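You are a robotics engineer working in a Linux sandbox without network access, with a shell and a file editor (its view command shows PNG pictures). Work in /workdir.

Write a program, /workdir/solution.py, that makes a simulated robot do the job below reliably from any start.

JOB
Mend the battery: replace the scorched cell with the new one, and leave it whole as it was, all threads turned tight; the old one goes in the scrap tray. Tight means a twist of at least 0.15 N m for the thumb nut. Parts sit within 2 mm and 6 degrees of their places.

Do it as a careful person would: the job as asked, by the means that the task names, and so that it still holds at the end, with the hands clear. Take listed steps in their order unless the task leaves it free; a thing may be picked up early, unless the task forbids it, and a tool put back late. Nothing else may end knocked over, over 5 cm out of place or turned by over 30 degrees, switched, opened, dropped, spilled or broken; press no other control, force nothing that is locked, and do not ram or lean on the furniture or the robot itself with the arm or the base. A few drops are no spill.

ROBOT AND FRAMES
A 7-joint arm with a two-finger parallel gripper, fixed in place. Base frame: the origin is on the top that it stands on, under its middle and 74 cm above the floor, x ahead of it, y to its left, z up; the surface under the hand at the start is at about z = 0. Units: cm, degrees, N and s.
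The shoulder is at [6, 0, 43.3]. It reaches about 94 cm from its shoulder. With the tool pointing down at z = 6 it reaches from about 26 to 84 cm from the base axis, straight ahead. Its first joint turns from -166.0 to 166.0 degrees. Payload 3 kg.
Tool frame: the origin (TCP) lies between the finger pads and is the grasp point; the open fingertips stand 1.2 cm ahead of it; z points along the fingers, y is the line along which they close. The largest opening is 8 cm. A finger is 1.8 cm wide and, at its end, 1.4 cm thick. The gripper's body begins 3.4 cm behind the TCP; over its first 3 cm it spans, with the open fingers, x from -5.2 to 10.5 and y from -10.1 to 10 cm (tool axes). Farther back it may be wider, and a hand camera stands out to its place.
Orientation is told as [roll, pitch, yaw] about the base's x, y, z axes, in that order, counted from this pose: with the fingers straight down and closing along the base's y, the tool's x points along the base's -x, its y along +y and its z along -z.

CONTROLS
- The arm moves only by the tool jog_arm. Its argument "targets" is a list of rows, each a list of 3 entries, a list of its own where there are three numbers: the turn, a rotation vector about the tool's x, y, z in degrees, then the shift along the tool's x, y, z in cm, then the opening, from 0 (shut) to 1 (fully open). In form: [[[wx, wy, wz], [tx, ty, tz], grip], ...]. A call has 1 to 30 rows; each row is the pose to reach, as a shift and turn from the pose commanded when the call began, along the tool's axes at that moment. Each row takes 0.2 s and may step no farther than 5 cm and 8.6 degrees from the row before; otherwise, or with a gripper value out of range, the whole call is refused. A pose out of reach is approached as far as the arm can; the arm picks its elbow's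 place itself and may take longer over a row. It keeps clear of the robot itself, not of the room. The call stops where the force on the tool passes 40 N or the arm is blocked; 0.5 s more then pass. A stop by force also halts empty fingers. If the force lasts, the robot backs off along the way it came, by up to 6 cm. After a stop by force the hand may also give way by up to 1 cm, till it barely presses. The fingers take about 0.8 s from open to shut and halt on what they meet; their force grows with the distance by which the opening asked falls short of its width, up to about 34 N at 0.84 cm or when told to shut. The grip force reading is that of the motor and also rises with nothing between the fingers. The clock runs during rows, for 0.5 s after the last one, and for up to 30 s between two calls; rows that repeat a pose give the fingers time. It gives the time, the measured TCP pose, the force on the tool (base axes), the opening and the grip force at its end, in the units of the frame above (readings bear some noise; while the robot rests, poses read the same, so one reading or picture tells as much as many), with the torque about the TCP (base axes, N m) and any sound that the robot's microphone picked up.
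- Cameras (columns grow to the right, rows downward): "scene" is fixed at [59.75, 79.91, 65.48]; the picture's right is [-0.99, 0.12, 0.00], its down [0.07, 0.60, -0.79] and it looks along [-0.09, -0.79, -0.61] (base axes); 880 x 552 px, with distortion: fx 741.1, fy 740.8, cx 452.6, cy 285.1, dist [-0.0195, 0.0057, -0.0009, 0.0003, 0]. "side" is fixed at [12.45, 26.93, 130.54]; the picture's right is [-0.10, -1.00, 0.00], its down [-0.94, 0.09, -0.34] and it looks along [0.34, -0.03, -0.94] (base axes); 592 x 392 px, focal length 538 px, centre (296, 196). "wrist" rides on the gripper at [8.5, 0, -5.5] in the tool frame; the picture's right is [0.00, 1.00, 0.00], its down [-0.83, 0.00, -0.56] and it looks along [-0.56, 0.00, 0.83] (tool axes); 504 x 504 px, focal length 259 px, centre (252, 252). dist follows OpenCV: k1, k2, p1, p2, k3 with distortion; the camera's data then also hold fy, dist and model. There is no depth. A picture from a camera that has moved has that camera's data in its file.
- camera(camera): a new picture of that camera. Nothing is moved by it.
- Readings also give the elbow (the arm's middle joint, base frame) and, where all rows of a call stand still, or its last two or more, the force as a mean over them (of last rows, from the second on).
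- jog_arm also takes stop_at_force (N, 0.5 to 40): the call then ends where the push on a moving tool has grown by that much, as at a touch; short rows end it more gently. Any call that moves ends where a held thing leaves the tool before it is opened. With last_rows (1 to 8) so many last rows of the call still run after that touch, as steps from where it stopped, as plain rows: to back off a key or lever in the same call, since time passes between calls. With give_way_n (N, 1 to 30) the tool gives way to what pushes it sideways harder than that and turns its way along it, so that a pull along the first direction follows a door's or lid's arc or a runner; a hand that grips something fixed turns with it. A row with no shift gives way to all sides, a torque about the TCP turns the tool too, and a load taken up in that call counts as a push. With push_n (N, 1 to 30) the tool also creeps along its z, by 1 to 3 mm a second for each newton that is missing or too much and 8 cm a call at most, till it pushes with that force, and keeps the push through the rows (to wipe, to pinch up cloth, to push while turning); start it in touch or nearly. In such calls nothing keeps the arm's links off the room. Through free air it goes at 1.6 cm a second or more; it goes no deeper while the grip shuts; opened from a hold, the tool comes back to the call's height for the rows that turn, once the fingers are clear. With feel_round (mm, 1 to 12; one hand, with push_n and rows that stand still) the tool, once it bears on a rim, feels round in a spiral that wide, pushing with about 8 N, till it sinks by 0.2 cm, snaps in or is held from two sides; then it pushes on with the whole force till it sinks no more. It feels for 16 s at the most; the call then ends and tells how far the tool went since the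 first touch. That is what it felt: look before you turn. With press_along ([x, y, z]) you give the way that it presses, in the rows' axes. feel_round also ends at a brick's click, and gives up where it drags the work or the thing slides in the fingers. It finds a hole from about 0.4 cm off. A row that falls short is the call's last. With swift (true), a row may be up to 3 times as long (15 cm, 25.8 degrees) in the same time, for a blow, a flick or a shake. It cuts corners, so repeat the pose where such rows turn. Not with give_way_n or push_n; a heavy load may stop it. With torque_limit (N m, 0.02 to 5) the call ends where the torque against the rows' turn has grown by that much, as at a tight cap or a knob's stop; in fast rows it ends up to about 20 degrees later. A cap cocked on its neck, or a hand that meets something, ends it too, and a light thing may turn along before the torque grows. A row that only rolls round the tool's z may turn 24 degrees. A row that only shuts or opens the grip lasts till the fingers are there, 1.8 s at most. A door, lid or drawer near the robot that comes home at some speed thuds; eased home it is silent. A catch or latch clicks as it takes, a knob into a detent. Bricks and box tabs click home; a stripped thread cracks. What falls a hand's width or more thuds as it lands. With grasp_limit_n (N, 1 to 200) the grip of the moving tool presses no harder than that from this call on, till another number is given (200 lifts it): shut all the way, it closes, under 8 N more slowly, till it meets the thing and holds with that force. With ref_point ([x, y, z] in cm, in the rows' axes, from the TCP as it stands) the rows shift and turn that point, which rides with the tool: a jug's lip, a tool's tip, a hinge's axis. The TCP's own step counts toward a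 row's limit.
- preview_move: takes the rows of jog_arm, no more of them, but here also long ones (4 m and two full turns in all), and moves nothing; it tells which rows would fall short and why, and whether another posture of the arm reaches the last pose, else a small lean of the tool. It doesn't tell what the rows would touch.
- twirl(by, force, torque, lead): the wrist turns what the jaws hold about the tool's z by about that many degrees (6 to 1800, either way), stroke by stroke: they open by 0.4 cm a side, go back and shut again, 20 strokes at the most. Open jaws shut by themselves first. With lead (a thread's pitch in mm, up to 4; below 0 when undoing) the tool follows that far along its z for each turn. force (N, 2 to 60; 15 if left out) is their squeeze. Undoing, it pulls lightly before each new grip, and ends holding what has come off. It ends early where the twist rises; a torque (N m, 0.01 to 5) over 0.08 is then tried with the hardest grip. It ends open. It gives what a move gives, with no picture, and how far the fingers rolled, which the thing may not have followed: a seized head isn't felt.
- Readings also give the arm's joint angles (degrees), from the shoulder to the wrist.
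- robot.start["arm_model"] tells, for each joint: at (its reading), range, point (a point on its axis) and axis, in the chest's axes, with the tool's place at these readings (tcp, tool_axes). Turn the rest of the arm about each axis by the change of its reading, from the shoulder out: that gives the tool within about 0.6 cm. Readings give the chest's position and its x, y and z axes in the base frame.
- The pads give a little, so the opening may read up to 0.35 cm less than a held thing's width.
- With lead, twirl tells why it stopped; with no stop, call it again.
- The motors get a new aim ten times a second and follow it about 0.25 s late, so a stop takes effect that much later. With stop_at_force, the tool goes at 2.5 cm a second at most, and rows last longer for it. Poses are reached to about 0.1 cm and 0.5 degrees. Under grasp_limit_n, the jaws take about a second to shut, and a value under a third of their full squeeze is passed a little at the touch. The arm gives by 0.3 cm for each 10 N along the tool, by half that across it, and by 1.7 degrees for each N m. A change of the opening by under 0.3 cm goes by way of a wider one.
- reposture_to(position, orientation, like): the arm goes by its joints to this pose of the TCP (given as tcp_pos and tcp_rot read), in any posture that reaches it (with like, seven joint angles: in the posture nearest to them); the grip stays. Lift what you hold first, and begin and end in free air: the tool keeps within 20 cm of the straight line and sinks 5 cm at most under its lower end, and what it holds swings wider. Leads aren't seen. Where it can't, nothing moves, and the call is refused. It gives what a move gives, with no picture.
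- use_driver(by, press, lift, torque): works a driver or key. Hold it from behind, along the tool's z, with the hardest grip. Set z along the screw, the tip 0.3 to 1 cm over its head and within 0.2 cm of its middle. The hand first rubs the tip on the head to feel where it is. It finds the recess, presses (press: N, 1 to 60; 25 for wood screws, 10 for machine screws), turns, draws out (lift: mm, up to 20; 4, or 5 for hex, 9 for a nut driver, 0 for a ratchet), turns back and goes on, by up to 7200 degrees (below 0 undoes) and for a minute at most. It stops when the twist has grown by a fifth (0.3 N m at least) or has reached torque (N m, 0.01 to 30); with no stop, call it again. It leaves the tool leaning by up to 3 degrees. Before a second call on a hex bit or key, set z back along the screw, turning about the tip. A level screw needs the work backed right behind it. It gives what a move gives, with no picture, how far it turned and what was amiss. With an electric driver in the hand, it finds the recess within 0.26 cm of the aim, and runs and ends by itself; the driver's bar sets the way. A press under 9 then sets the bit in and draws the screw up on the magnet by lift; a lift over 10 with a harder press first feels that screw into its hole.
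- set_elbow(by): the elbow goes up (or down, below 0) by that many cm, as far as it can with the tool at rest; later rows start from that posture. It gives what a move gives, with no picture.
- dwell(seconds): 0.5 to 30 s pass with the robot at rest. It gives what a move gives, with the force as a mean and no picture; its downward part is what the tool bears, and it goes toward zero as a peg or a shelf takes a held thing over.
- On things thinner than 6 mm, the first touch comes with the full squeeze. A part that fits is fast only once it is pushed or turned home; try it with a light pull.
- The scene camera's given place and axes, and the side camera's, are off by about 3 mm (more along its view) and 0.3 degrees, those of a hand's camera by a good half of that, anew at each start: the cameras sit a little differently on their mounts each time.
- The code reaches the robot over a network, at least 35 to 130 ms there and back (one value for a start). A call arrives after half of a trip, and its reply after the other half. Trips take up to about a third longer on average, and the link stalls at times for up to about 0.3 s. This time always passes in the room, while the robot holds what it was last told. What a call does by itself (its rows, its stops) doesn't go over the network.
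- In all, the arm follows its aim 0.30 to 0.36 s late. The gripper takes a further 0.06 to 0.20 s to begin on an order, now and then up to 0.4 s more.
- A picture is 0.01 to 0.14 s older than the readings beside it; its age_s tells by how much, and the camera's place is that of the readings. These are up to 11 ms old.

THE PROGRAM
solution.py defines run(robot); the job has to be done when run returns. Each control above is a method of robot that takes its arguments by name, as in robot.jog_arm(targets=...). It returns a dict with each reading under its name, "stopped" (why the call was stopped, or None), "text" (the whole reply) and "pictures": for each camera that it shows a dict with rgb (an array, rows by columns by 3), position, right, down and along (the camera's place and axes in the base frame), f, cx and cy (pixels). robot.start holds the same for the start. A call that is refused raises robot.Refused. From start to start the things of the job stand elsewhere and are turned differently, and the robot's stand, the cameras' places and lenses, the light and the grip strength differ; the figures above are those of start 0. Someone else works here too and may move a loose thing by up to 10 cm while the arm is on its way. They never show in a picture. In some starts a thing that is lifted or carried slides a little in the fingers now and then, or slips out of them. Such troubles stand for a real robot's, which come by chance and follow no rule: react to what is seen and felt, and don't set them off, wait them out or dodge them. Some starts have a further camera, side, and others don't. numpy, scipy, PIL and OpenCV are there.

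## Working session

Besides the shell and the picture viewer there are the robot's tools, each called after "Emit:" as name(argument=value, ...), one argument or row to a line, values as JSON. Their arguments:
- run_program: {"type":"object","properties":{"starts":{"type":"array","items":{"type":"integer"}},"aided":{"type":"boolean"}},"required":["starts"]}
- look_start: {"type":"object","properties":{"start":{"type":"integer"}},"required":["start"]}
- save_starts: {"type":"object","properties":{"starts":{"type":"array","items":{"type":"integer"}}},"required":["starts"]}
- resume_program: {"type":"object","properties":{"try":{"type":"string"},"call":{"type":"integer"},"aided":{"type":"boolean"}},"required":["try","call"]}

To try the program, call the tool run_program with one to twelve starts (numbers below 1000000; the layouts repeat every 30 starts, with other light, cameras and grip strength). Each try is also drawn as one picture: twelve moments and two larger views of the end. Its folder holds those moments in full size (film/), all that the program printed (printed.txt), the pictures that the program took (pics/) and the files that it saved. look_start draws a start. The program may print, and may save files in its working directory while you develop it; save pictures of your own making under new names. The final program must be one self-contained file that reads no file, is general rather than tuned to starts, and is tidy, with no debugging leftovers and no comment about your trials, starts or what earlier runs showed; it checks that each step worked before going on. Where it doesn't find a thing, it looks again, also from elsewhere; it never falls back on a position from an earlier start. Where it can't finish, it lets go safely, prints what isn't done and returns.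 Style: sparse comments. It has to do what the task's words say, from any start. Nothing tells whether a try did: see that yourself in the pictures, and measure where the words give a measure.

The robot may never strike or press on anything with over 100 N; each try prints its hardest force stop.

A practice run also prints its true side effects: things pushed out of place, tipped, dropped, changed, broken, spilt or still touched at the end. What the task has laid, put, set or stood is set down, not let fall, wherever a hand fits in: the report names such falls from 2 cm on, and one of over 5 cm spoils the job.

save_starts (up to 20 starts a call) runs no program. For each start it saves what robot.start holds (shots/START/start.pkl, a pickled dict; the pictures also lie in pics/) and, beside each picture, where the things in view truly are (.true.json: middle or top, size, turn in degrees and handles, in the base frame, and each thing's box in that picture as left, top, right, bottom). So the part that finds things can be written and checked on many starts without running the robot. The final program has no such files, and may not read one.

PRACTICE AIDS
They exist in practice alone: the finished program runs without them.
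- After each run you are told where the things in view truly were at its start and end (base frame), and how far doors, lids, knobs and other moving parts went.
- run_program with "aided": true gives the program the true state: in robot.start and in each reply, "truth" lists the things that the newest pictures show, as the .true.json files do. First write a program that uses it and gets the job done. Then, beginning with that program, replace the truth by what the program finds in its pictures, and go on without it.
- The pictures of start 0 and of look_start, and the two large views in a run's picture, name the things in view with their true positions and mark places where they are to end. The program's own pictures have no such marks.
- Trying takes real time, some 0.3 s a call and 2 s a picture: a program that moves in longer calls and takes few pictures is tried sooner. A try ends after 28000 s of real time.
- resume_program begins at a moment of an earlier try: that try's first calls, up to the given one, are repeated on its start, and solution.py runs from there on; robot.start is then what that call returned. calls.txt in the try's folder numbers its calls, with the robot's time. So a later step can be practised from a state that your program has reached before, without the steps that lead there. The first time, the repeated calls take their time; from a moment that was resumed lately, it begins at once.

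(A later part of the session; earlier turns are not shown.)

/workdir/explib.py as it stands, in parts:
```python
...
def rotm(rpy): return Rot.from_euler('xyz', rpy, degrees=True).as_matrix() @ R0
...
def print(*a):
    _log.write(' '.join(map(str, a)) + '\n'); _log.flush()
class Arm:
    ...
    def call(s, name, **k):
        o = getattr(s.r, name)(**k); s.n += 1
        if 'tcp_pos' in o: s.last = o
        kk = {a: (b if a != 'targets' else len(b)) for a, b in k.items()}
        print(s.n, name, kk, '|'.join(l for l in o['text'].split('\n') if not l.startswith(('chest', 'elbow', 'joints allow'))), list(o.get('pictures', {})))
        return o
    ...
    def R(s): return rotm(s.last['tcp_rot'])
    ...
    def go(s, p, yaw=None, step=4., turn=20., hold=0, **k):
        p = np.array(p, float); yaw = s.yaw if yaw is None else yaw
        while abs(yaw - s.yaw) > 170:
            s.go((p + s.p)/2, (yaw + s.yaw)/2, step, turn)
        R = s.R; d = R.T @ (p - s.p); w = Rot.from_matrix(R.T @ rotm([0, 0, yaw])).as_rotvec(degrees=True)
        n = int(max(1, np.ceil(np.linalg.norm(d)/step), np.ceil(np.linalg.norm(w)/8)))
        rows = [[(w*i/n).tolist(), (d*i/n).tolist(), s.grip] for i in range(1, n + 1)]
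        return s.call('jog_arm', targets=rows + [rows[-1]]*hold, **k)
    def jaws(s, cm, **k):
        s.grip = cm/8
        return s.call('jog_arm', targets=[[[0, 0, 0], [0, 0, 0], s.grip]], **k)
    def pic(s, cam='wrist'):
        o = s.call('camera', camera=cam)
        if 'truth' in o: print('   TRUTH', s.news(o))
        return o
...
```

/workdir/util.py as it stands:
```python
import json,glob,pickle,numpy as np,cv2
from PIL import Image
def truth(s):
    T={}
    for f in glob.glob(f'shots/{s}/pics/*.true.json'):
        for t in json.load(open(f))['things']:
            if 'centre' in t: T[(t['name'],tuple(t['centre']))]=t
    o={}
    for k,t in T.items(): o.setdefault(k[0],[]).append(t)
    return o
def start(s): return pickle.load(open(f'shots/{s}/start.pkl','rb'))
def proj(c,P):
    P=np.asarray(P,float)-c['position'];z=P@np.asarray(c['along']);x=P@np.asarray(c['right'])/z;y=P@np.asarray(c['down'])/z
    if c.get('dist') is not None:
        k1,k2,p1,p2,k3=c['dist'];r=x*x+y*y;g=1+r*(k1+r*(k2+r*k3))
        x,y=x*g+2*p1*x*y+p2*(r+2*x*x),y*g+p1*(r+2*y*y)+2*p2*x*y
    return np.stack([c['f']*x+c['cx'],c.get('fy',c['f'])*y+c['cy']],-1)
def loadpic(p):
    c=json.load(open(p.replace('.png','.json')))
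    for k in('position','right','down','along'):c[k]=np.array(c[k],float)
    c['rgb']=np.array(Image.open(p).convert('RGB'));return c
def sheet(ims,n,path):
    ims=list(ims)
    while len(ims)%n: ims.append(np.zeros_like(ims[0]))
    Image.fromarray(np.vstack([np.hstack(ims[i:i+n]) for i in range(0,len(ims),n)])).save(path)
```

```bash
cd /workdir; cat > lg.sh <<'E'
sed -E 's/\|joint angles: [^]]*\]//; s/\|wrist_torque: [^]]*\]//; s/tcp_//g; s/contact_force/F/; s/gripper_force/gf/; s/ \[\]$//' $1 | grep -v "camera {" | grep -v "TRUTH $"
E
bash lg.sh runs/005_start1/log.txt | grep -E "TRUTH|stop|twirl|dwell|mean"; python3 -c "
from util import *
fs=sorted(glob.glob('runs/005_start1/pics/*wrist.png'));print([f[-13:-10] for f in fs])
sheet([np.array(Image.open(f).convert('RGB')) for f in [fs[3],fs[4],fs[-9],fs[-7]]+fs[-5:]],3,'view/a.png')"
```

```text
   TRUTH ('new cell', [53.0, 30.5, 4.7], [1.8, 1.8, 6.5], -14.0, 0, [1.4, 7.9]) ('pack cover', [49.1, 14.5, 7.0], [14.8, 3.8, 6.5], -135.0, 0, [3.8, 10.3]) ('thumb nut', [53.4, 18.9, 11.0], [2.3, 2.3, 1.4], -135.0, 0, [10.3, 11.7]) ('thumb nut', [39.9, 19.4, 14.3], [2.3, 2.3, 1.4], 29.0, 1, [13.6, 15.0]) ('pack scrap', None, [11.4, 7.9], -135.0, None, None) ('cell holder', [49.1, 14.5, 6.3], [14.8, 3.8, 9.8], -135.0, 0, [1.4, 11.2]) ('grey work board', [49.1, 14.5, 1.4], [66.0, 33.0, 2.8], -135.0, 0, [0.0, 2.8]) ('scrap tray', [37.5, -4.2, 2.7], [12.0, 8.5, 2.6], -135.0, 0, [1.4, 4.0]) ('leaflet', [68.5, -6.1, 13.3], [42.0, 19.3, 26.5], -135.0, 0, [0.0, 26.5])
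3 jog_arm {'targets': 3} time: 217.8|pos: [40.15, 19.55, 6.84]|rot: [-0.2, 0.1, 44.4]|F: [0.3, 1.2, 1.7]|opening: 2.11|gf: 42.4|stops so far: 1, the hardest at 40 N|stopped in row 3: the force on the tool passed its limit at 40 N (the readings are from after the stop); the commanded pose is now the measured one
4 jog_arm {'targets': 2, 'stop_at_force': 3} time: 218.5|pos: [40.1, 19.51, 6.84]|rot: [-0.1, 0.2, 44.2]|F: [-0.3, -1.6, 2.0]|opening: 2.11|gf: 41.9|stops so far: 1, the hardest at 40 N|stopped in row 1: the force on the tool changed by as much as was asked; the commanded pose now lies on the row's line, as far along as the tool got
   TRUTH ('thumb nut', [40.0, 19.4, 6.2], [2.3, 2.3, 1.4], 29.0, 1, [5.4, 6.9])
6 jog_arm {'targets': 1} time: 219.8|pos: [40.12, 19.52, 6.88]|rot: [0.1, 0.5, 44.2]|F: [-0.6, 1.0, 1.0]|mean force: [-0.34, -0.39, 1.03]|opening: 4.04|gf: 0.0|stops so far: 1, the hardest at 40 N
7 jog_arm {'targets': 1} time: 220.7|pos: [39.85, 19.49, 7.93]|rot: [0.1, -0.3, 44.2]|F: [1.4, 0.1, -0.6]|opening: 4.04|gf: 0.1|stops so far: 1, the hardest at 40 N
   TRUTH ('thumb nut', [53.5, 18.9, 11.0], [2.3, 2.3, 1.4], -135.0, 0, [10.3, 11.7]) ('thumb nut', [40.0, 19.5, 2.1], [2.3, 2.3, 1.4], 29.0, 0, [1.4, 2.8])
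9 jog_arm {'targets': 3} time: 222.2|pos: [39.92, 19.47, 15.92]|rot: [0.0, 0.2, 44.2]|F: [0.2, 0.3, -0.4]|opening: 4.04|gf: 0.1|stops so far: 1, the hardest at 40 N
10 jog_arm {'targets': 3} time: 223.5|pos: [46.82, 12.06, 16.01]|rot: [0.1, 0.0, 44.3]|F: [-0.4, -0.6, -0.7]|opening: 4.04|gf: 0.1|stops so far: 1, the hardest at 40 N
12 jog_arm {'targets': 3} time: 224.9|pos: [53.55, 18.98, 15.1]|rot: [-0.1, 0.1, 44.3]|F: [0.3, -0.2, 1.4]|opening: 4.04|gf: 0.0|stops so far: 1, the hardest at 40 N
13 jog_arm {'targets': 1, 'stop_at_force': 5} time: 227.0|pos: [53.52, 18.94, 11.7]|rot: [-0.1, -0.1, 44.3]|F: [0.0, 0.2, 0.0]|opening: 4.04|gf: 0.1|stops so far: 1, the hardest at 40 N
14 jog_arm {'targets': 1} time: 227.9|pos: [53.48, 18.82, 11.83]|rot: [-0.1, -0.1, 44.3]|F: [-0.7, -1.3, -0.3]|opening: 4.04|gf: 0.1|stops so far: 1, the hardest at 40 N
15 twirl {'by': -1800, 'force': 30, 'lead': -0.8} time: 296.8|pos: [53.44, 18.93, 12.03]|rot: [0.3, -0.1, -106.1]|F: [-0.2, 0.4, -0.7]|mean force: [0.33, -0.06, 0.01]|opening: 3.48|gf: 0.1|stops so far: 1, the hardest at 40 N|fingers rolled: -930.0|strokes: 6
   TRUTH ('thumb nut', [53.4, 18.9, 11.2], [2.3, 2.3, 1.4], 72.0, 0, [10.5, 11.9])
17 twirl {'by': -1800, 'force': 30, 'lead': -0.8} time: 361.1|pos: [53.41, 18.95, 12.2]|rot: [0.3, 0.2, -106.1]|F: [0.1, -0.1, 0.3]|mean force: [0.16, -0.12, -0.04]|opening: 3.47|gf: 0.1|stops so far: 1, the hardest at 40 N|fingers rolled: -720.0|strokes: 5
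   TRUTH ('new cell', [52.9, 30.5, 4.7], [1.8, 1.8, 6.5], -14.0, 0, [1.4, 7.9]) ('thumb nut', [53.4, 18.9, 11.4], [2.3, 2.3, 1.4], 70.0, 0, [10.7, 12.1])
19 twirl {'by': -1800, 'force': 30, 'lead': -0.8} time: 407.5|pos: [53.41, 18.92, 12.85]|rot: [-0.4, 0.5, -106.2]|F: [0.1, 0.5, -0.5]|opening: 2.15|gf: 26.1|stops so far: 1, the hardest at 40 N|fingers rolled: -540.0|strokes: 4|stopped: it has come off its thread and is still held
   TRUTH ('pack cover', [49.0, 14.5, 7.0], [14.8, 3.8, 6.5], -135.0, 0, [3.8, 10.3]) ('thumb nut', [53.4, 18.9, 12.0], [2.3, 2.3, 1.4], -112.0, 0, [11.3, 12.7])
21 jog_arm {'targets': 1, 'stop_at_force': 6} time: 409.2|pos: [53.39, 18.94, 14.79]|rot: [-0.3, 0.1, -106.2]|F: [-0.8, 0.3, -0.1]|opening: 2.16|gf: 42.4|stops so far: 1, the hardest at 40 N
22 jog_arm {'targets': 14} time: 412.7|pos: [48.83, 21.25, 14.88]|rot: [-0.1, 0.1, 149.8]|F: [0.7, -0.4, 0.6]|opening: 2.16|gf: 43.0|stops so far: 1, the hardest at 40 N
23 jog_arm {'targets': 14} time: 416.3|pos: [44.16, 23.75, 15.06]|rot: [-0.1, 0.1, 44.7]|F: [0.1, 0.3, -0.2]|opening: 2.16|gf: 43.1|stops so far: 1, the hardest at 40 N
   TRUTH ('thumb nut', [44.2, 23.7, 14.2], [2.3, 2.3, 1.4], 39.0, 1, [13.5, 14.9])
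25 jog_arm {'targets': 3} time: 417.8|pos: [44.31, 23.72, 6.83]|rot: [-0.3, 0.2, 44.7]|F: [0.4, -0.7, 0.8]|opening: 2.16|gf: 42.9|stops so far: 2, the hardest at 40 N|stopped in row 3: the force on the tool passed its limit at 40 N (the readings are from after the stop); the commanded pose is now the measured one
26 jog_arm {'targets': 2, 'stop_at_force': 3} time: 418.9|pos: [44.34, 23.79, 6.83]|rot: [-0.4, 0.3, 44.6]|F: [-0.4, 0.2, 1.3]|opening: 2.16|gf: 42.6|stops so far: 2, the hardest at 40 N|stopped in row 1: the force on the tool changed by as much as was asked; the commanded pose now lies on the row's line, as far along as the tool got
27 jog_arm {'targets': 1} time: 420.0|pos: [44.28, 23.8, 6.88]|rot: [-0.1, 0.6, 44.6]|F: [1.3, 0.3, 1.1]|mean force: [-0.18, 0.16, 0.72]|opening: 4.03|gf: 0.1|stops so far: 2, the hardest at 40 N
28 jog_arm {'targets': 3} time: 421.3|pos: [44.09, 23.54, 15.95]|rot: [0.1, -0.2, 44.6]|F: [0.3, -0.1, -0.5]|opening: 4.03|gf: 0.1|stops so far: 2, the hardest at 40 N
29 jog_arm {'targets': 1} time: 422.6|pos: [44.1, 23.55, 15.95]|rot: [0.1, -0.1, 44.6]|F: [0.6, -0.1, 0.3]|mean force: [0.11, -0.01, -0.28]|opening: 7.07|gf: 0.1|stops so far: 2, the hardest at 40 N
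30 jog_arm {'targets': 3} time: 423.9|pos: [49.17, 14.45, 15.92]|rot: [0.2, -0.2, 44.6]|F: [0.4, -1.2, -0.3]|opening: 7.07|gf: 0.1|stops so far: 2, the hardest at 40 N
   TRUTH ('contact plate', [49.0, 14.5, 9.0], [13.6, 2.4, 1.3], -135.0, 0, [8.3, 9.6]) ('pack cover', [49.2, 14.5, 7.0], [14.8, 3.8, 6.5], -135.0, 0, [3.8, 10.3]) ('thumb nut', [44.4, 23.8, 2.1], [2.3, 2.3, 1.4], 38.0, 0, [1.4, 2.8])
32 jog_arm {'targets': 2, 'stop_at_force': 5} time: 427.6|pos: [49.09, 14.52, 9.05]|rot: [-0.2, 0.3, 44.6]|F: [-0.2, 0.6, -0.5]|opening: 7.07|gf: 0.0|stops so far: 2, the hardest at 40 N
33 jog_arm {'targets': 1} time: 428.5|pos: [49.07, 14.54, 9.06]|rot: [0.1, -0.1, 44.7]|F: [-0.5, 0.9, -0.2]|opening: 7.07|gf: 0.0|stops so far: 2, the hardest at 40 N
35 jog_arm {'targets': 1} time: 429.9|pos: [49.08, 14.52, 9.06]|rot: [0.1, -0.1, 44.6]|F: [-0.8, -0.4, 0.1]|mean force: [-0.07, -0.05, -0.15]|opening: 3.72|gf: 44.2|stops so far: 2, the hardest at 40 N
37 jog_arm {'targets': 1, 'stop_at_force': 8} time: 431.7|pos: [49.05, 14.49, 10.89]|rot: [0.1, -0.1, 44.7]|F: [0.2, 0.6, -1.0]|opening: 3.72|gf: 44.1|stops so far: 2, the hardest at 40 N
38 dwell {'seconds': 1} time: 433.3|pos: [49.06, 14.48, 10.89]|rot: [0.1, -0.1, 44.6]|F: [-0.4, 0.6, -1.1]|mean force: [0.15, 0.02, -0.72]|opening: 3.72|gf: 43.7|stops so far: 2, the hardest at 40 N
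   TRUTH ('pack cover', [49.1, 14.5, 8.9], [14.8, 3.8, 6.5], -135.0, 0, [5.6, 12.1])
40 jog_arm {'targets': 3, 'stop_at_force': 8} time: 437.4|pos: [49.1, 14.54, 18.99]|rot: [-0.3, 0.2, 44.6]|F: [0.3, 0.8, -0.7]|opening: 3.72|gf: 43.7|stops so far: 2, the hardest at 40 N
   TRUTH ('pack cover', [49.1, 14.5, 17.0], [14.8, 3.8, 6.5], -135.0, 0, [13.7, 20.3])
   TRUTH ('battery cell', [52.1, 17.5, 5.1], [1.8, 1.8, 6.5], -135.0, 0, [1.8, 8.3]) ('battery cell', [50.6, 16.0, 5.1], [1.8, 1.8, 6.5], -135.0, 180, [1.8, 8.3]) ('battery cell', [47.5, 13.0, 5.1], [1.8, 1.8, 6.5], -135.0, 180, [1.8, 8.3]) ('battery cell', [46.0, 11.5, 5.1], [1.8, 1.8, 6.5], -135.0, 0, [1.8, 8.3]) ('pack cover', [49.1, 14.6, 17.0], [14.8, 3.8, 6.5], -135.0, 0, [13.7, 20.3]) ('scorched cell', [49.1, 14.5, 5.1], [1.8, 1.8, 6.5], -135.0, 0, [1.8, 8.3])
43 jog_arm {'targets': 3} time: 439.0|pos: [56.19, 7.34, 18.94]|rot: [0.0, -0.1, 44.8]|F: [0.4, -0.9, -0.9]|opening: 3.72|gf: 43.8|stops so far: 2, the hardest at 40 N
44 jog_arm {'targets': 3} time: 440.3|pos: [56.09, 7.76, 8.06]|rot: [0.0, -0.1, 44.8]|F: [-0.2, -0.3, -1.7]|opening: 3.72|gf: 44.2|stops so far: 2, the hardest at 40 N
45 jog_arm {'targets': 1, 'stop_at_force': 3} time: 442.0|pos: [56.21, 7.47, 6.65]|rot: [0.0, -0.2, 44.8]|F: [-0.7, -0.5, 0.5]|opening: 3.72|gf: 43.8|stops so far: 2, the hardest at 40 N|stopped in row 1: the force on the tool changed by as much as was asked; the commanded pose now lies on the row's line, as far along as the tool got
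46 jog_arm {'targets': 1} time: 443.4|pos: [56.11, 7.5, 6.64]|rot: [0.0, -0.2, 44.8]|F: [0.3, -0.2, -0.6]|mean force: [-0.04, -0.22, -0.04]|opening: 7.02|gf: 0.1|stops so far: 2, the hardest at 40 N
47 jog_arm {'targets': 3} time: 444.7|pos: [56.25, 7.35, 16.0]|rot: [0.2, 0.0, 44.7]|F: [0.2, 0.4, 0.1]|opening: 7.02|gf: 0.1|stops so far: 2, the hardest at 40 N
   TRUTH ('pack cover', [56.2, 7.5, 4.6], [14.8, 3.8, 6.5], -135.0, 0, [1.4, 7.9])
49 jog_arm {'targets': 3} time: 446.1|pos: [49.17, 14.44, 16.04]|rot: [-0.2, 0.3, 44.7]|F: [-0.9, -0.1, 0.6]|opening: 7.02|gf: 0.1|stops so far: 2, the hardest at 40 N
51 jog_arm {'targets': 12} time: 449.4|pos: [51.29, 12.43, 13.92]|rot: [0.2, 0.2, -45.3]|F: [0.0, 0.2, -0.1]|opening: 7.02|gf: 0.1|stops so far: 2, the hardest at 40 N
54 jog_arm {'targets': 12} time: 452.8|pos: [49.02, 14.53, 13.01]|rot: [-0.2, 0.2, 45.4]|F: [-0.6, 0.4, -0.5]|opening: 7.02|gf: 0.1|stops so far: 2, the hardest at 40 N
['043', '045', '049', '052', '055', '061', '064', '067', '071', '078', '081', '084', '087', '089', '096', '098', '100', '103']
```

View /workdir/view/a.png

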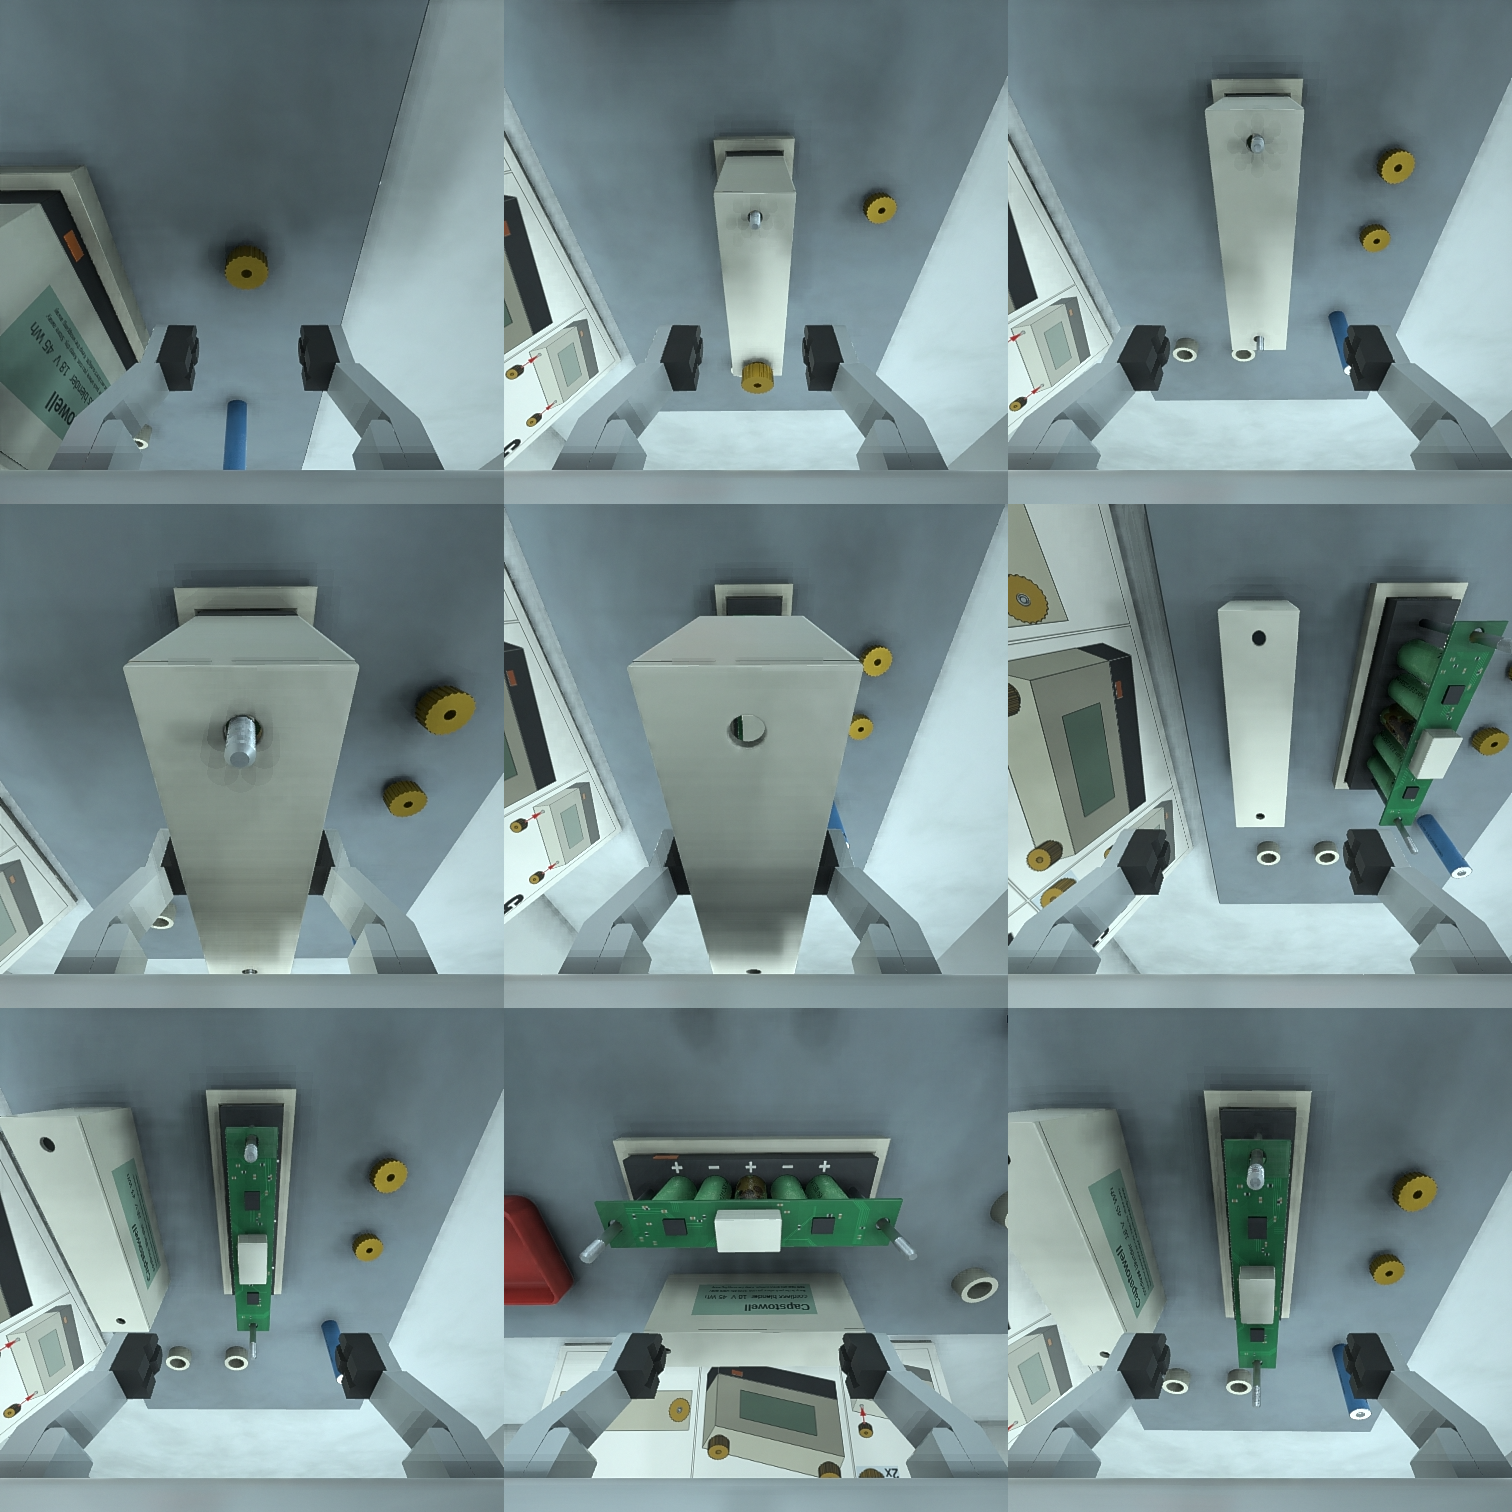

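```bash
cd /workdir; tail -1 runs/005_start1/calls.txt; cat explib.py > solution.py; cat >> solution.py <<'E'
def run(robot):
    a = Arm(robot); C = np.array([49.1, 14.5, 0]); rng = np.random.default_rng(0)
    def err(P, yaw): return np.round(np.r_[a.p - P, np.array(a.last['tcp_rot']) - [0, 0, yaw]], 2).tolist()
    for t in range(8):
        P = C + Z*17 + rng.uniform(-3, 3, 3) + U*(t//4)*16
        a.go(P, 45); print('E first', err(P, 45))
        a.call('dwell', seconds=1); print('E dwell', err(P, 45))
        for i in range(5):
            a.go(P, 45, hold=2*(t % 2)); print('E', i, err(P, 45))
        if t % 2:
            for i in range(4):
                a.call('jog_arm', targets=[[[0, 0, 0], [0, 0, .4], a.grip]]); print('E down', err(P - Z*.4*(i + 1), 45))
E
```

```text
87 452.9 s camera
```

Emit:
resume_program(
  try="005_start1",
  call=87,
  aided=true,
)

```text
start 1: the program ran to its end; ended at 535 s after 72 calls; force stops 2, the hardest at 40 N; side effects: none; picture: runs/006_start1/film.png
truly, at the start (base frame, cm): new cell middle [53.0, 30.5, 4.7], turned -14.0 degrees; pack cover middle [49.1, 14.5, 7.0], turned -135.0 degrees; thumb nut middle [53.5, 18.9, 11.0], turned -135.0 degrees; thumb nut middle [44.8, 10.1, 11.0], turned -135.0 degrees; pack scrap top [37.5, -4.2, 1.8], turned -135.0 degrees; scrap tray middle [37.5, -4.2, 2.7], turned -135.0 degrees; leaflet middle [68.5, -6.1, 13.3], turned -135.0 degrees; cell holder middle [49.1, 14.5, 6.3], turned -135.0 degrees; grey work board middle [49.1, 14.5, 1.4], turned -135.0 degrees
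truly, at the end (base frame, cm): battery cell middle [52.1, 17.5, 5.1], turned -135.0 degrees; battery cell middle [50.6, 16.0, 5.1], turned -135.0 degrees; new cell middle [52.9, 30.5, 4.7], turned -14.0 degrees; battery cell middle [47.5, 13.0, 5.1], turned -135.0 degrees; battery cell middle [46.0, 11.5, 5.1], turned -135.0 degrees; contact plate middle [49.0, 14.5, 9.0], turned -135.0 degrees; pack cover middle [56.2, 7.5, 4.6], turned -135.0 degrees; thumb nut middle [44.4, 23.8, 2.1], turned 38.0 degrees; thumb nut middle [40.0, 19.5, 2.1], turned 29.0 degrees; scorched cell middle [49.1, 14.5, 5.1], turned -135.0 degrees; pack scrap top [37.5, -4.2, 1.8], turned -135.0 degrees; cell holder middle [49.1, 14.5, 6.3], turned -135.0 degrees; grey work board middle [49.1, 14.5, 1.4], turned -135.0 degrees; leaflet middle [68.5, -6.1, 13.3], turned -135.0 degrees; scrap tray middle [37.5, -4.2, 2.7], turned -135.0 degrees
```

```bash
cd /workdir; grep "^E" runs/006_start1/log.txt | tr -d ',' | sed 's/^E //' | paste -sd' ' | sed 's/first/\nfirst/g'
```

```text
first [0.06 -0.03 -0.06 0.2 -0.2 -0.2] dwell [0.06 0.0 -0.06 0.1 -0.1 -0.2] 0 [-0.07 0.01 0.04 0.2 -0.1 -0.2] 1 [0.04 0.01 0.03 -0.2 0.3 0.3] 2 [0.02 -0.01 -0.08 0.1 -0.1 -0.2] 3 [0.03 0.01 0.03 0.2 -0.1 0.3] 4 [-0.08 0.02 0.02 -0.6 -0.1 -0.3] 
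first [0.1 -0.11 0.09 0.1 -0.2 0.2] dwell [0.11 -0.11 0.07 0.2 -0.1 0.2] 0 [0.0 -0.01 0.05 0.2 -0.1 0.2] 1 [0.0 0.03 -0.04 -0.1 0.3 -0.3] 2 [-0.11 0.02 -0.06 0.2 -0.1 0.2] 3 [0.02 0.0 0.07 -0.1 0.3 -0.3] 4 [-0.02 -0.01 -0.05 -0.1 -0.3 0.2] down [-0.01 0.01 -0.05 -0.1 -0.3 0.2] down [0.01 0.01 -0.04 -0.2 -0.3 0.2] down [-0.03 0.0 -0.12 -0.1 -0.2 0.2] down [0.03 -0.01 -0.03 -0.2 -0.3 0.2] 
first [0.02 -0.03 0.01 0.3 0.1 0.2] dwell [0.01 -0.01 -0.0 0.2 0.0 0.2] 0 [0.01 -0.01 -0.0 0.2 0.0 -0.3] 1 [-0.01 -0.01 -0.0 -0.5 0.1 0.1] 2 [0.01 0.05 -0.03 0.3 0.0 0.2] 3 [-0.02 -0.04 0.09 -0.1 -0.3 -0.4] 4 [0.03 0.05 -0.07 -0.1 0.4 0.1] 
first [0.01 -0.15 -0.03 0.1 0.0 0.2] dwell [0.02 -0.15 0.0 0.0 -0.1 0.2] 0 [0.01 0.04 -0.04 0.0 -0.1 0.2] 1 [0.01 0.04 0.09 0.0 -0.1 -0.3] 2 [-0.08 0.05 -0.05 0.0 -0.1 -0.3] 3 [0.02 -0.05 -0.04 0.4 0.2 0.2] 4 [0.01 -0.04 0.06 -0.3 0.3 0.2] down [-0.0 0.04 0.01 -0.3 0.3 0.2] down [0.03 0.05 0.0 -0.3 0.2 0.2] down [-0.02 0.05 -0.03 -0.3 0.3 0.2] down [-0.01 0.05 0.03 -0.3 0.3 0.2] 
first [0.0 -0.03 0.07 0.1 0.0 0.2] dwell [-0.02 -0.03 0.04 0.0 -0.1 -0.3] 0 [-0.01 -0.03 0.04 0.0 -0.1 0.2] 1 [-0.01 -0.04 -0.05 0.0 -0.1 0.2] 2 [-0.01 -0.01 0.06 0.0 -0.1 -0.3] 3 [0.06 0.07 -0.05 0.0 -0.1 0.1] 4 [-0.03 -0.05 -0.05 0.0 -0.1 0.2] 
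first [0.07 -0.02 0.06 -0.1 0.6 -0.3] dwell [0.07 -0.02 0.05 0.1 0.6 -0.3] 0 [-0.02 0.07 0.03 0.0 -0.4 0.2] 1 [-0.03 -0.02 -0.06 -0.3 0.0 -0.3] 2 [-0.03 -0.02 0.03 0.1 0.4 0.2] 3 [0.06 0.06 0.02 0.0 -0.3 0.2] 4 [-0.05 -0.04 0.0 0.4 0.1 -0.3] down [-0.03 -0.02 0.02 0.4 0.1 -0.3] down [-0.01 -0.04 0.0 0.4 0.1 -0.3] down [-0.04 -0.04 0.05 0.4 0.1 -0.3] down [-0.03 -0.05 0.02 0.4 0.1 -0.3] 
first [-0.01 -0.04 0.02 -0.3 0.1 0.2] dwell [-0.02 -0.01 0.01 -0.3 0.1 0.2] 0 [-0.01 -0.02 0.01 0.0 -0.3 -0.4] 1 [-0.03 0.04 -0.01 0.0 0.4 0.4] 2 [0.05 -0.05 -0.01 0.0 -0.2 -0.2] 3 [-0.03 0.07 -0.01 0.0 -0.3 -0.1] 4 [-0.05 -0.05 -0.03 0.0 0.5 0.4] 
first [0.07 0.09 0.05 0.0 -0.2 -0.2] dwell [0.08 0.09 0.04 0.0 -0.2 -0.2] 0 [0.09 -0.02 0.07 0.0 -0.2 -0.2] 1 [0.0 -0.01 -0.06 0.0 0.5 0.3] 2 [-0.09 0.0 -0.05 0.0 -0.3 -0.2] 3 [0.01 -0.11 0.04 0.0 -0.2 -0.2] 4 [0.01 0.01 0.05 0.0 0.5 0.3] down [0.01 0.02 0.05 0.0 0.5 0.3] down [-0.02 0.1 0.01 0.0 0.5 0.3] down [-0.01 0.12 -0.02 0.0 0.5 0.3] down [-0.01 0.12 0.01 0.0 0.5 0.3]
```

```bash
cd /workdir; python3 - <<'E'
s=open('explib.py').read()
s=s.replace("    def jaws(s,","""    def fine(s, P, yaw=45):
        s.go(P, yaw)
        for i in range(6):
            e = P - s.p; w = Rot.from_matrix(s.R.T @ rotm([0, 0, yaw])).as_rotvec(degrees=True)
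            if np.linalg.norm(e[:2]) < .04 and abs(w).max() < .35: break
            s.call('jog_arm', targets=[[(w*.4).tolist(), (s.R.T @ e*.5).tolist(), s.grip]])
    def jaws(s,""")
open('explib.py','w').write(s)
E
cat > lg.sh <<'E'
sed -E 's/\|joint angles: [^]]*\]//; s/\|stops so far[^|]*//; s/; the commanded pose.*//; s/the force on the tool//; s/wrist_torque/T/; s/tcp_//g; s/contact_force/F/; s/gripper_force/gf/; s/ \[\]$//; s/time: [0-9.]*\|//; s/jog_arm \{.targets.: [0-9]*//; s/,//g' $1 | tr -d "'" | grep -v "camera {" | grep -v "TRUTH $"
E
cat explib.py > solution.py; cat >> solution.py <<'E'
def run(robot):
    a = Arm(robot); C = np.array([49.07, 14.5, 0])
    a.jaws(3.5); a.fine(C + Z*9.9); a.pic(); a.jaws(0); a.pic()
    a.go(C + Z*14, stop_at_force=6); a.pic()
    P = C - U*16 + V*9
    a.go(P + Z*14, 45); a.go(P + Z*5); a.go(P + Z*2.5, stop_at_force=3); a.pic(); a.jaws(3.5); a.go(P + Z*8); a.pic(); a.go(P + Z*16); a.pic()
    a.go(C + Z*16, 45); a.pic(); a.go(C + Z*14 + V*2, -45); a.pic(); a.go(C + Z*14, 45); a.pic()
    a.fine(C + Z*8.0); a.pic(); a.jaws(0); a.pic(); a.go(C + Z*18.5, stop_at_force=8); a.pic()
    P = np.array([37.5, -4.2, 0])
    a.go(P + Z*18.5); a.go(P + Z*9.5); a.go(P + Z*7, stop_at_force=3); a.pic(); a.jaws(4); a.go(P + Z*16); a.pic()
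    a.go(C + Z*16 + U*8, 45); a.pic()
    P = np.array([52.95, 30.5, 0])
    a.go(P + Z*14); a.pic(); a.fine(P + Z*7.6); a.pic(); a.jaws(0); a.go(P + Z*18.5); a.pic()
    a.fine(C + Z*18.5); a.fine(C + Z*15); a.pic(); a.go(C + Z*10.5, stop_at_force=3); a.fine(C + Z*10.4); a.pic(); a.go(C + Z*7.6, stop_at_force=4); a.pic()
    a.jaws(4); a.go(C + Z*14); a.pic()
E
```

```text
(no output)
```

Emit:
resume_program(
  try="005_start1",
  call=87,
  aided=true,
)

```text
start 1: the program crashed; ended at 500 s after 53 calls; force stops 0; side effects: none; picture: runs/007_start1/film.png
truly, at the start (base frame, cm): new cell middle [53.0, 30.5, 4.7], turned -14.0 degrees; pack cover middle [49.1, 14.5, 7.0], turned -135.0 degrees; thumb nut middle [53.5, 18.9, 11.0], turned -135.0 degrees; thumb nut middle [44.8, 10.1, 11.0], turned -135.0 degrees; pack scrap top [37.5, -4.2, 1.8], turned -135.0 degrees; scrap tray middle [37.5, -4.2, 2.7], turned -135.0 degrees; leaflet middle [68.5, -6.1, 13.3], turned -135.0 degrees; cell holder middle [49.1, 14.5, 6.3], turned -135.0 degrees; grey work board middle [49.1, 14.5, 1.4], turned -135.0 degrees
truly, at the end (base frame, cm): battery cell middle [52.2, 17.6, 5.1], turned -132.0 degrees; battery cell middle [50.7, 16.0, 5.1], turned -130.0 degrees; new cell middle [52.9, 30.5, 4.7], turned -14.0 degrees; battery cell middle [47.7, 13.0, 5.1], turned -146.0 degrees; battery cell middle [46.2, 11.4, 5.1], turned -137.0 degrees; contact plate middle [31.4, 9.6, 2.1], turned -135.0 degrees; pack cover middle [56.2, 7.5, 4.6], turned -135.0 degrees; thumb nut middle [44.4, 23.8, 2.1], turned 38.0 degrees; thumb nut middle [40.0, 19.5, 2.1], turned 29.0 degrees; scorched cell middle [37.5, -4.1, 2.7], turned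 -42.0 degrees; pack scrap top [37.5, -4.2, 1.8], turned -135.0 degrees; cell holder middle [49.2, 14.5, 6.3], turned -135.0 degrees; grey work board middle [49.1, 14.5, 1.4], turned -135.0 degrees; scrap tray middle [37.5, -4.2, 2.7], turned -135.0 degrees; leaflet middle [68.5, -6.1, 13.3], turned -135.0 degrees
Traceback (most recent call last):
  File "solution.py", line 67, in run
    a.go(P + Z*14); a.pic(); a.fine(P + Z*7.6); a.pic(); a.jaws(0); a.go(P + Z*18.5); a.pic()
                             ~~~~~~^^^^^^^^^^^
  File "solution.py", line 39, in fine
    s.call('jog_arm', targets=[[(w*.4).tolist(), (s.R.T @ e*.5).tolist(), s.grip]])
    ~~~~~~^^^^^^^^^^^^^^^^^^^^^^^^^^^^^^^^^^^^^^^^^^^^^^^^^^^^^^^^^^^^^^^^^^^^^^^^^
  File "solution.py", line 13, in call
    o = getattr(s.r, name)(**k); s.n += 1
Refused: row 1 steps farther than a row can; nothing moved
```

```bash
cd /workdir; tail -1 runs/007_start1/calls.txt; bash lg.sh runs/007_start1/log.txt | grep -E "TRUTH|stop|twirl|dwell|mean" | tail -n +3; python3 -c "
from util import *
fs=sorted(glob.glob('runs/007_start1/pics/*wrist.png'));print([f[-13:-10] for f in fs])
fs=fs[-21:]
sheet([np.array(Image.open(fs[i]).convert('RGB')) for i in [1,2,4,7,8,11,13,14,15,17,19,20]],4,'view/a.png')"
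```

```text
139 500.2 s jog_arm
10 } pos: [49.02 14.52 9.96]|rot: [0.1 -0.2 45.3]|F: [0.0 -0.2 0.1]|mean force: [-0.14 -0.04 0.55]|T: [-0.01 0.0 0.01]|opening: 1.49|gf: 44.1
12  stop_at_force: 6} pos: [49.02 14.49 13.93]|rot: [0.1 0.4 45.2]|F: [-0.5 -0.2 -1.2]|T: [0.01 0.0 0.0]|opening: 1.49|gf: 44.2
   TRUTH (contact plate [49.0 14.4 12.9] [13.6 2.4 1.3] -135.0 1 [12.2 13.7])
16  stop_at_force: 3} pos: [31.41 9.59 3.09]|rot: [0.3 -0.1 44.7]|F: [0.0 0.9 0.7]|T: [0.01 -0.07 -0.01]|opening: 1.49|gf: 43.7|stopped in row 1:  changed by as much as was asked
   TRUTH (contact plate [31.4 9.6 2.1] [13.6 2.4 1.3] -135.0 0 [1.4 2.7])
18 } pos: [31.42 9.61 3.09]|rot: [-0.1 0.2 44.7]|F: [0.3 0.0 -0.7]|mean force: [0.11 0.05 0.16]|T: [-0.02 -0.02 -0.03]|opening: 3.52|gf: 0.0
37 } pos: [49.02 14.46 8.02]|rot: [-0.2 0.3 44.8]|F: [0.3 0.1 -0.1]|mean force: [0.09 -0.04 0.02]|T: [-0.02 -0.03 -0.01]|opening: 1.71|gf: 43.9
39  stop_at_force: 8} pos: [48.9 14.43 10.21]|rot: [-0.3 -0.4 44.9]|F: [0.6 -1.0 -0.7]|T: [0.01 0.02 0.03]|opening: 1.71|gf: 43.8|out of reach approached as far as the arm can: row 1 (row 1: joint 6 7 at its end (1 is at the shoulder); short by 1.2 cm and 0.0 degrees)
   TRUTH (scorched cell [48.9 14.5 7.3] [1.8 1.8 6.5] -135.0 1 [4.0 10.5])
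43  stop_at_force: 3} pos: [37.44 -4.2 7.87]|rot: [0.3 -0.2 45.0]|F: [-0.1 1.1 0.9]|T: [-0.02 0.0 0.01]|opening: 1.71|gf: 44.4|stopped in row 1:  changed by as much as was asked
   TRUTH (battery cell [52.2 17.6 5.1] [1.8 1.8 6.5] -132.0 0 [1.8 8.3]) (battery cell [50.7 16.0 5.1] [1.8 1.8 6.5] -130.0 180 [1.8 8.3]) (battery cell [47.7 13.0 5.1] [1.8 1.8 6.5] -146.0 180 [1.8 8.3]) (battery cell [46.2 11.4 5.1] [1.8 1.8 6.5] -137.0 0 [1.8 8.3]) (scorched cell [38.2 -3.5 5.1] [1.8 1.8 6.5] -134.0 22 [1.8 8.5]) (cell holder [49.2 14.5 6.3] [14.8 3.8 9.8] -135.0 0 [1.4 11.2])
45 } pos: [37.44 -4.19 7.86]|rot: [0.2 -0.2 45.0]|F: [-1.0 0.3 -0.1]|mean force: [-0.12 -0.07 0.01]|T: [-0.04 -0.04 -0.03]|opening: 3.97|gf: 0.1
   TRUTH (scorched cell [37.5 -4.1 2.7] [1.8 1.8 6.5] -42.0 90 [1.8 3.6])
['107', '116', '118', '120', '124', '127', '129', '131', '134', '136', '144', '146', '148', '152', '155', '157', '159']Traceback (most recent call last):
  File "<string>", line 5, in <module>
    sheet([np.array(Image.open(fs[i]).convert('RGB')) for i in [1,2,4,7,8,11,13,14,15,17,19,20]],4,'view/a.png')
                               ~~^^^
IndexError: list index out of range
```

View /workdir/view/a.png

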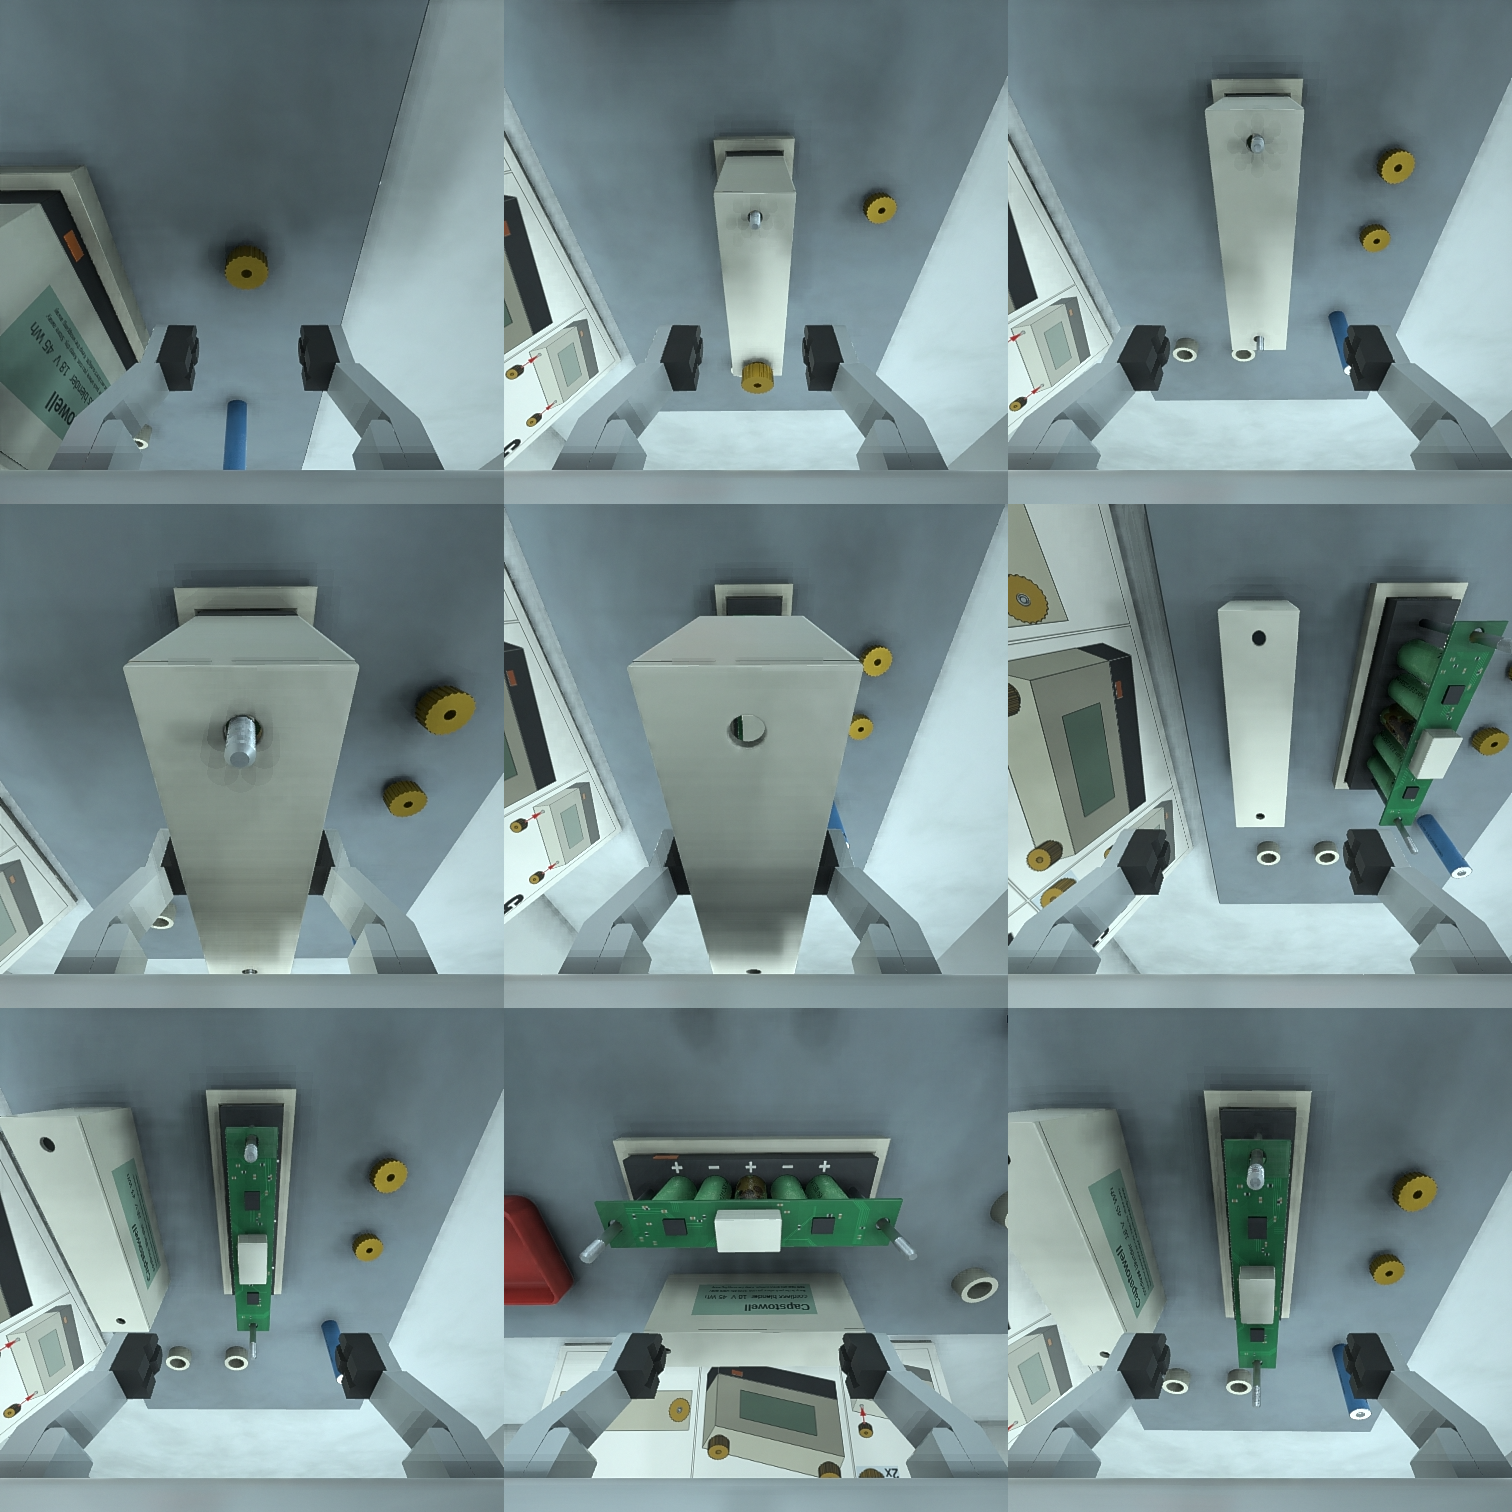

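```bash
cd /workdir; grep jog_arm runs/007_start1/log.txt | sed -E 's/jog_arm.*tcp_pos//; s/\|contact.*joint angles//; s/\|stops so far[^|]*//' | cut -c1-220 | sed -n '10,18p;27,40p'; python3 -c "
from util import *
fs=sorted(glob.glob('runs/007_start1/pics/*wrist.png'))
sheet([np.array(Image.open(fs[i]).convert('RGB')) for i in [2,3,5,8,9,11]],3,'view/a.png')"
```

```text
12 : [49.02, 14.49, 13.93]|tcp_rot: [0.1, 0.4, 45.2]: [2.0, 22.0, 13.3, 143.7, -18.8, 16.1, -12.8]
14 : [31.45, 9.69, 14.0]|tcp_rot: [-0.2, -0.1, 44.8]: [23.6, 8.4, -12.2, 174.1, -32.8, -3.0, -0.5]
15 : [31.45, 9.45, 4.96]|tcp_rot: [0.2, -0.1, 44.7]: [35.0, 37.5, -19.9, 164.6, -31.8, -23.7, 3.9]
16 : [31.41, 9.59, 3.09]|tcp_rot: [0.3, -0.1, 44.7]: [35.4, 42.4, -19.0, 162.4, -30.3, -26.4, 4.1]|stopped in row 1: the force on the tool changed by as much as was asked; the commanded pose now lies on the row's line, a
18 : [31.42, 9.61, 3.09]|tcp_rot: [-0.1, 0.2, 44.7]: [36.0, 42.3, -19.1, 162.4, -29.8, -26.0, 4.2]
19 : [31.36, 9.47, 7.98]|tcp_rot: [-0.1, 0.0, 44.8]: [34.9, 28.7, -21.0, 168.3, -33.0, -18.3, 3.1]
21 : [31.39, 9.56, 15.97]|tcp_rot: [0.3, -0.4, 44.7]: [67.0, 24.8, -60.2, 156.0, -115.2, -24.3, 81.9]
23 : [44.62, 13.29, 15.81]|tcp_rot: [-0.1, -0.1, 45.0]: [44.6, 35.3, -34.1, 122.1, -143.4, -32.8, 118.8]|out of reach, approached as far as the arm can: row 4 (row 4: joint 6, 7 at its end (1 is at the shoulder); short b
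25 : [44.61, 13.32, 15.69]|tcp_rot: [-0.6, -0.5, 41.6]: [46.4, 35.6, -36.2, 122.9, -140.8, -32.5, 119.9]|out of reach, approached as far as the arm can: row 1 (row 1: joint 6, 7 at its end (1 is at the shoulder); short b
37 : [49.02, 14.46, 8.02]|tcp_rot: [-0.2, 0.3, 44.8]: [38.7, 50.7, -29.1, 108.2, -136.6, -32.8, 115.9]
39 : [48.9, 14.43, 10.21]|tcp_rot: [-0.3, -0.4, 44.9]: [38.4, 46.8, -28.4, 110.1, -140.3, -32.7, 118.5]|out of reach, approached as far as the arm can: row 1 (row 1: joint 6, 7 at its end (1 is at the shoulder); short by
41 : [37.61, -4.22, 18.54]|tcp_rot: [-0.1, -0.1, 45.1]: [27.3, 21.8, -43.4, 141.1, -145.5, -26.8, 89.4]
42 : [37.37, -4.15, 9.49]|tcp_rot: [-0.2, 0.1, 45.0]: [3.4, 31.6, -21.4, 141.3, -128.8, -13.9, 69.6]
43 : [37.44, -4.2, 7.87]|tcp_rot: [0.3, -0.2, 45.0]: [-2.8, 33.7, -16.0, 140.5, -127.3, -11.5, 66.6]|stopped in row 1: the force on the tool changed by as much as was asked; the commanded pose now lies on the row's line,
45 : [37.44, -4.19, 7.86]|tcp_rot: [0.2, -0.2, 45.0]: [-2.8, 33.7, -16.0, 140.5, -127.3, -11.5, 66.6]
46 : [37.57, -4.22, 15.97]|tcp_rot: [-0.1, 0.0, 45.0]: [24.1, 25.5, -41.4, 142.1, -136.4, -24.4, 79.6]
48 : [46.85, 9.0, 15.94]|tcp_rot: [-0.1, 0.1, 45.0]: [33.6, 35.2, -28.3, 118.7, -150.3, -33.1, 119.3]|out of reach, approached as far as the arm can: row 5 (row 5: joint 6, 7 at its end (1 is at the shoulder); short by 2
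50 : [47.12, 10.15, 15.71]|tcp_rot: [-0.4, -0.2, 45.0]: [35.4, 36.0, -28.8, 118.0, -149.2, -33.0, 119.9]|out of reach, approached as far as the arm can: row 1 (row 1: joint 6, 7 at its end (1 is at the shoulder); short b
52 : [47.63, 12.61, 14.59]|tcp_rot: [-0.5, -1.2, 45.4]: [37.7, 38.3, -28.9, 116.2, -145.7, -32.5, 119.4]|out of reach, approached as far as the arm can: row 1 (row 1: joint 6, 7 at its end (1 is at the shoulder); short b
```

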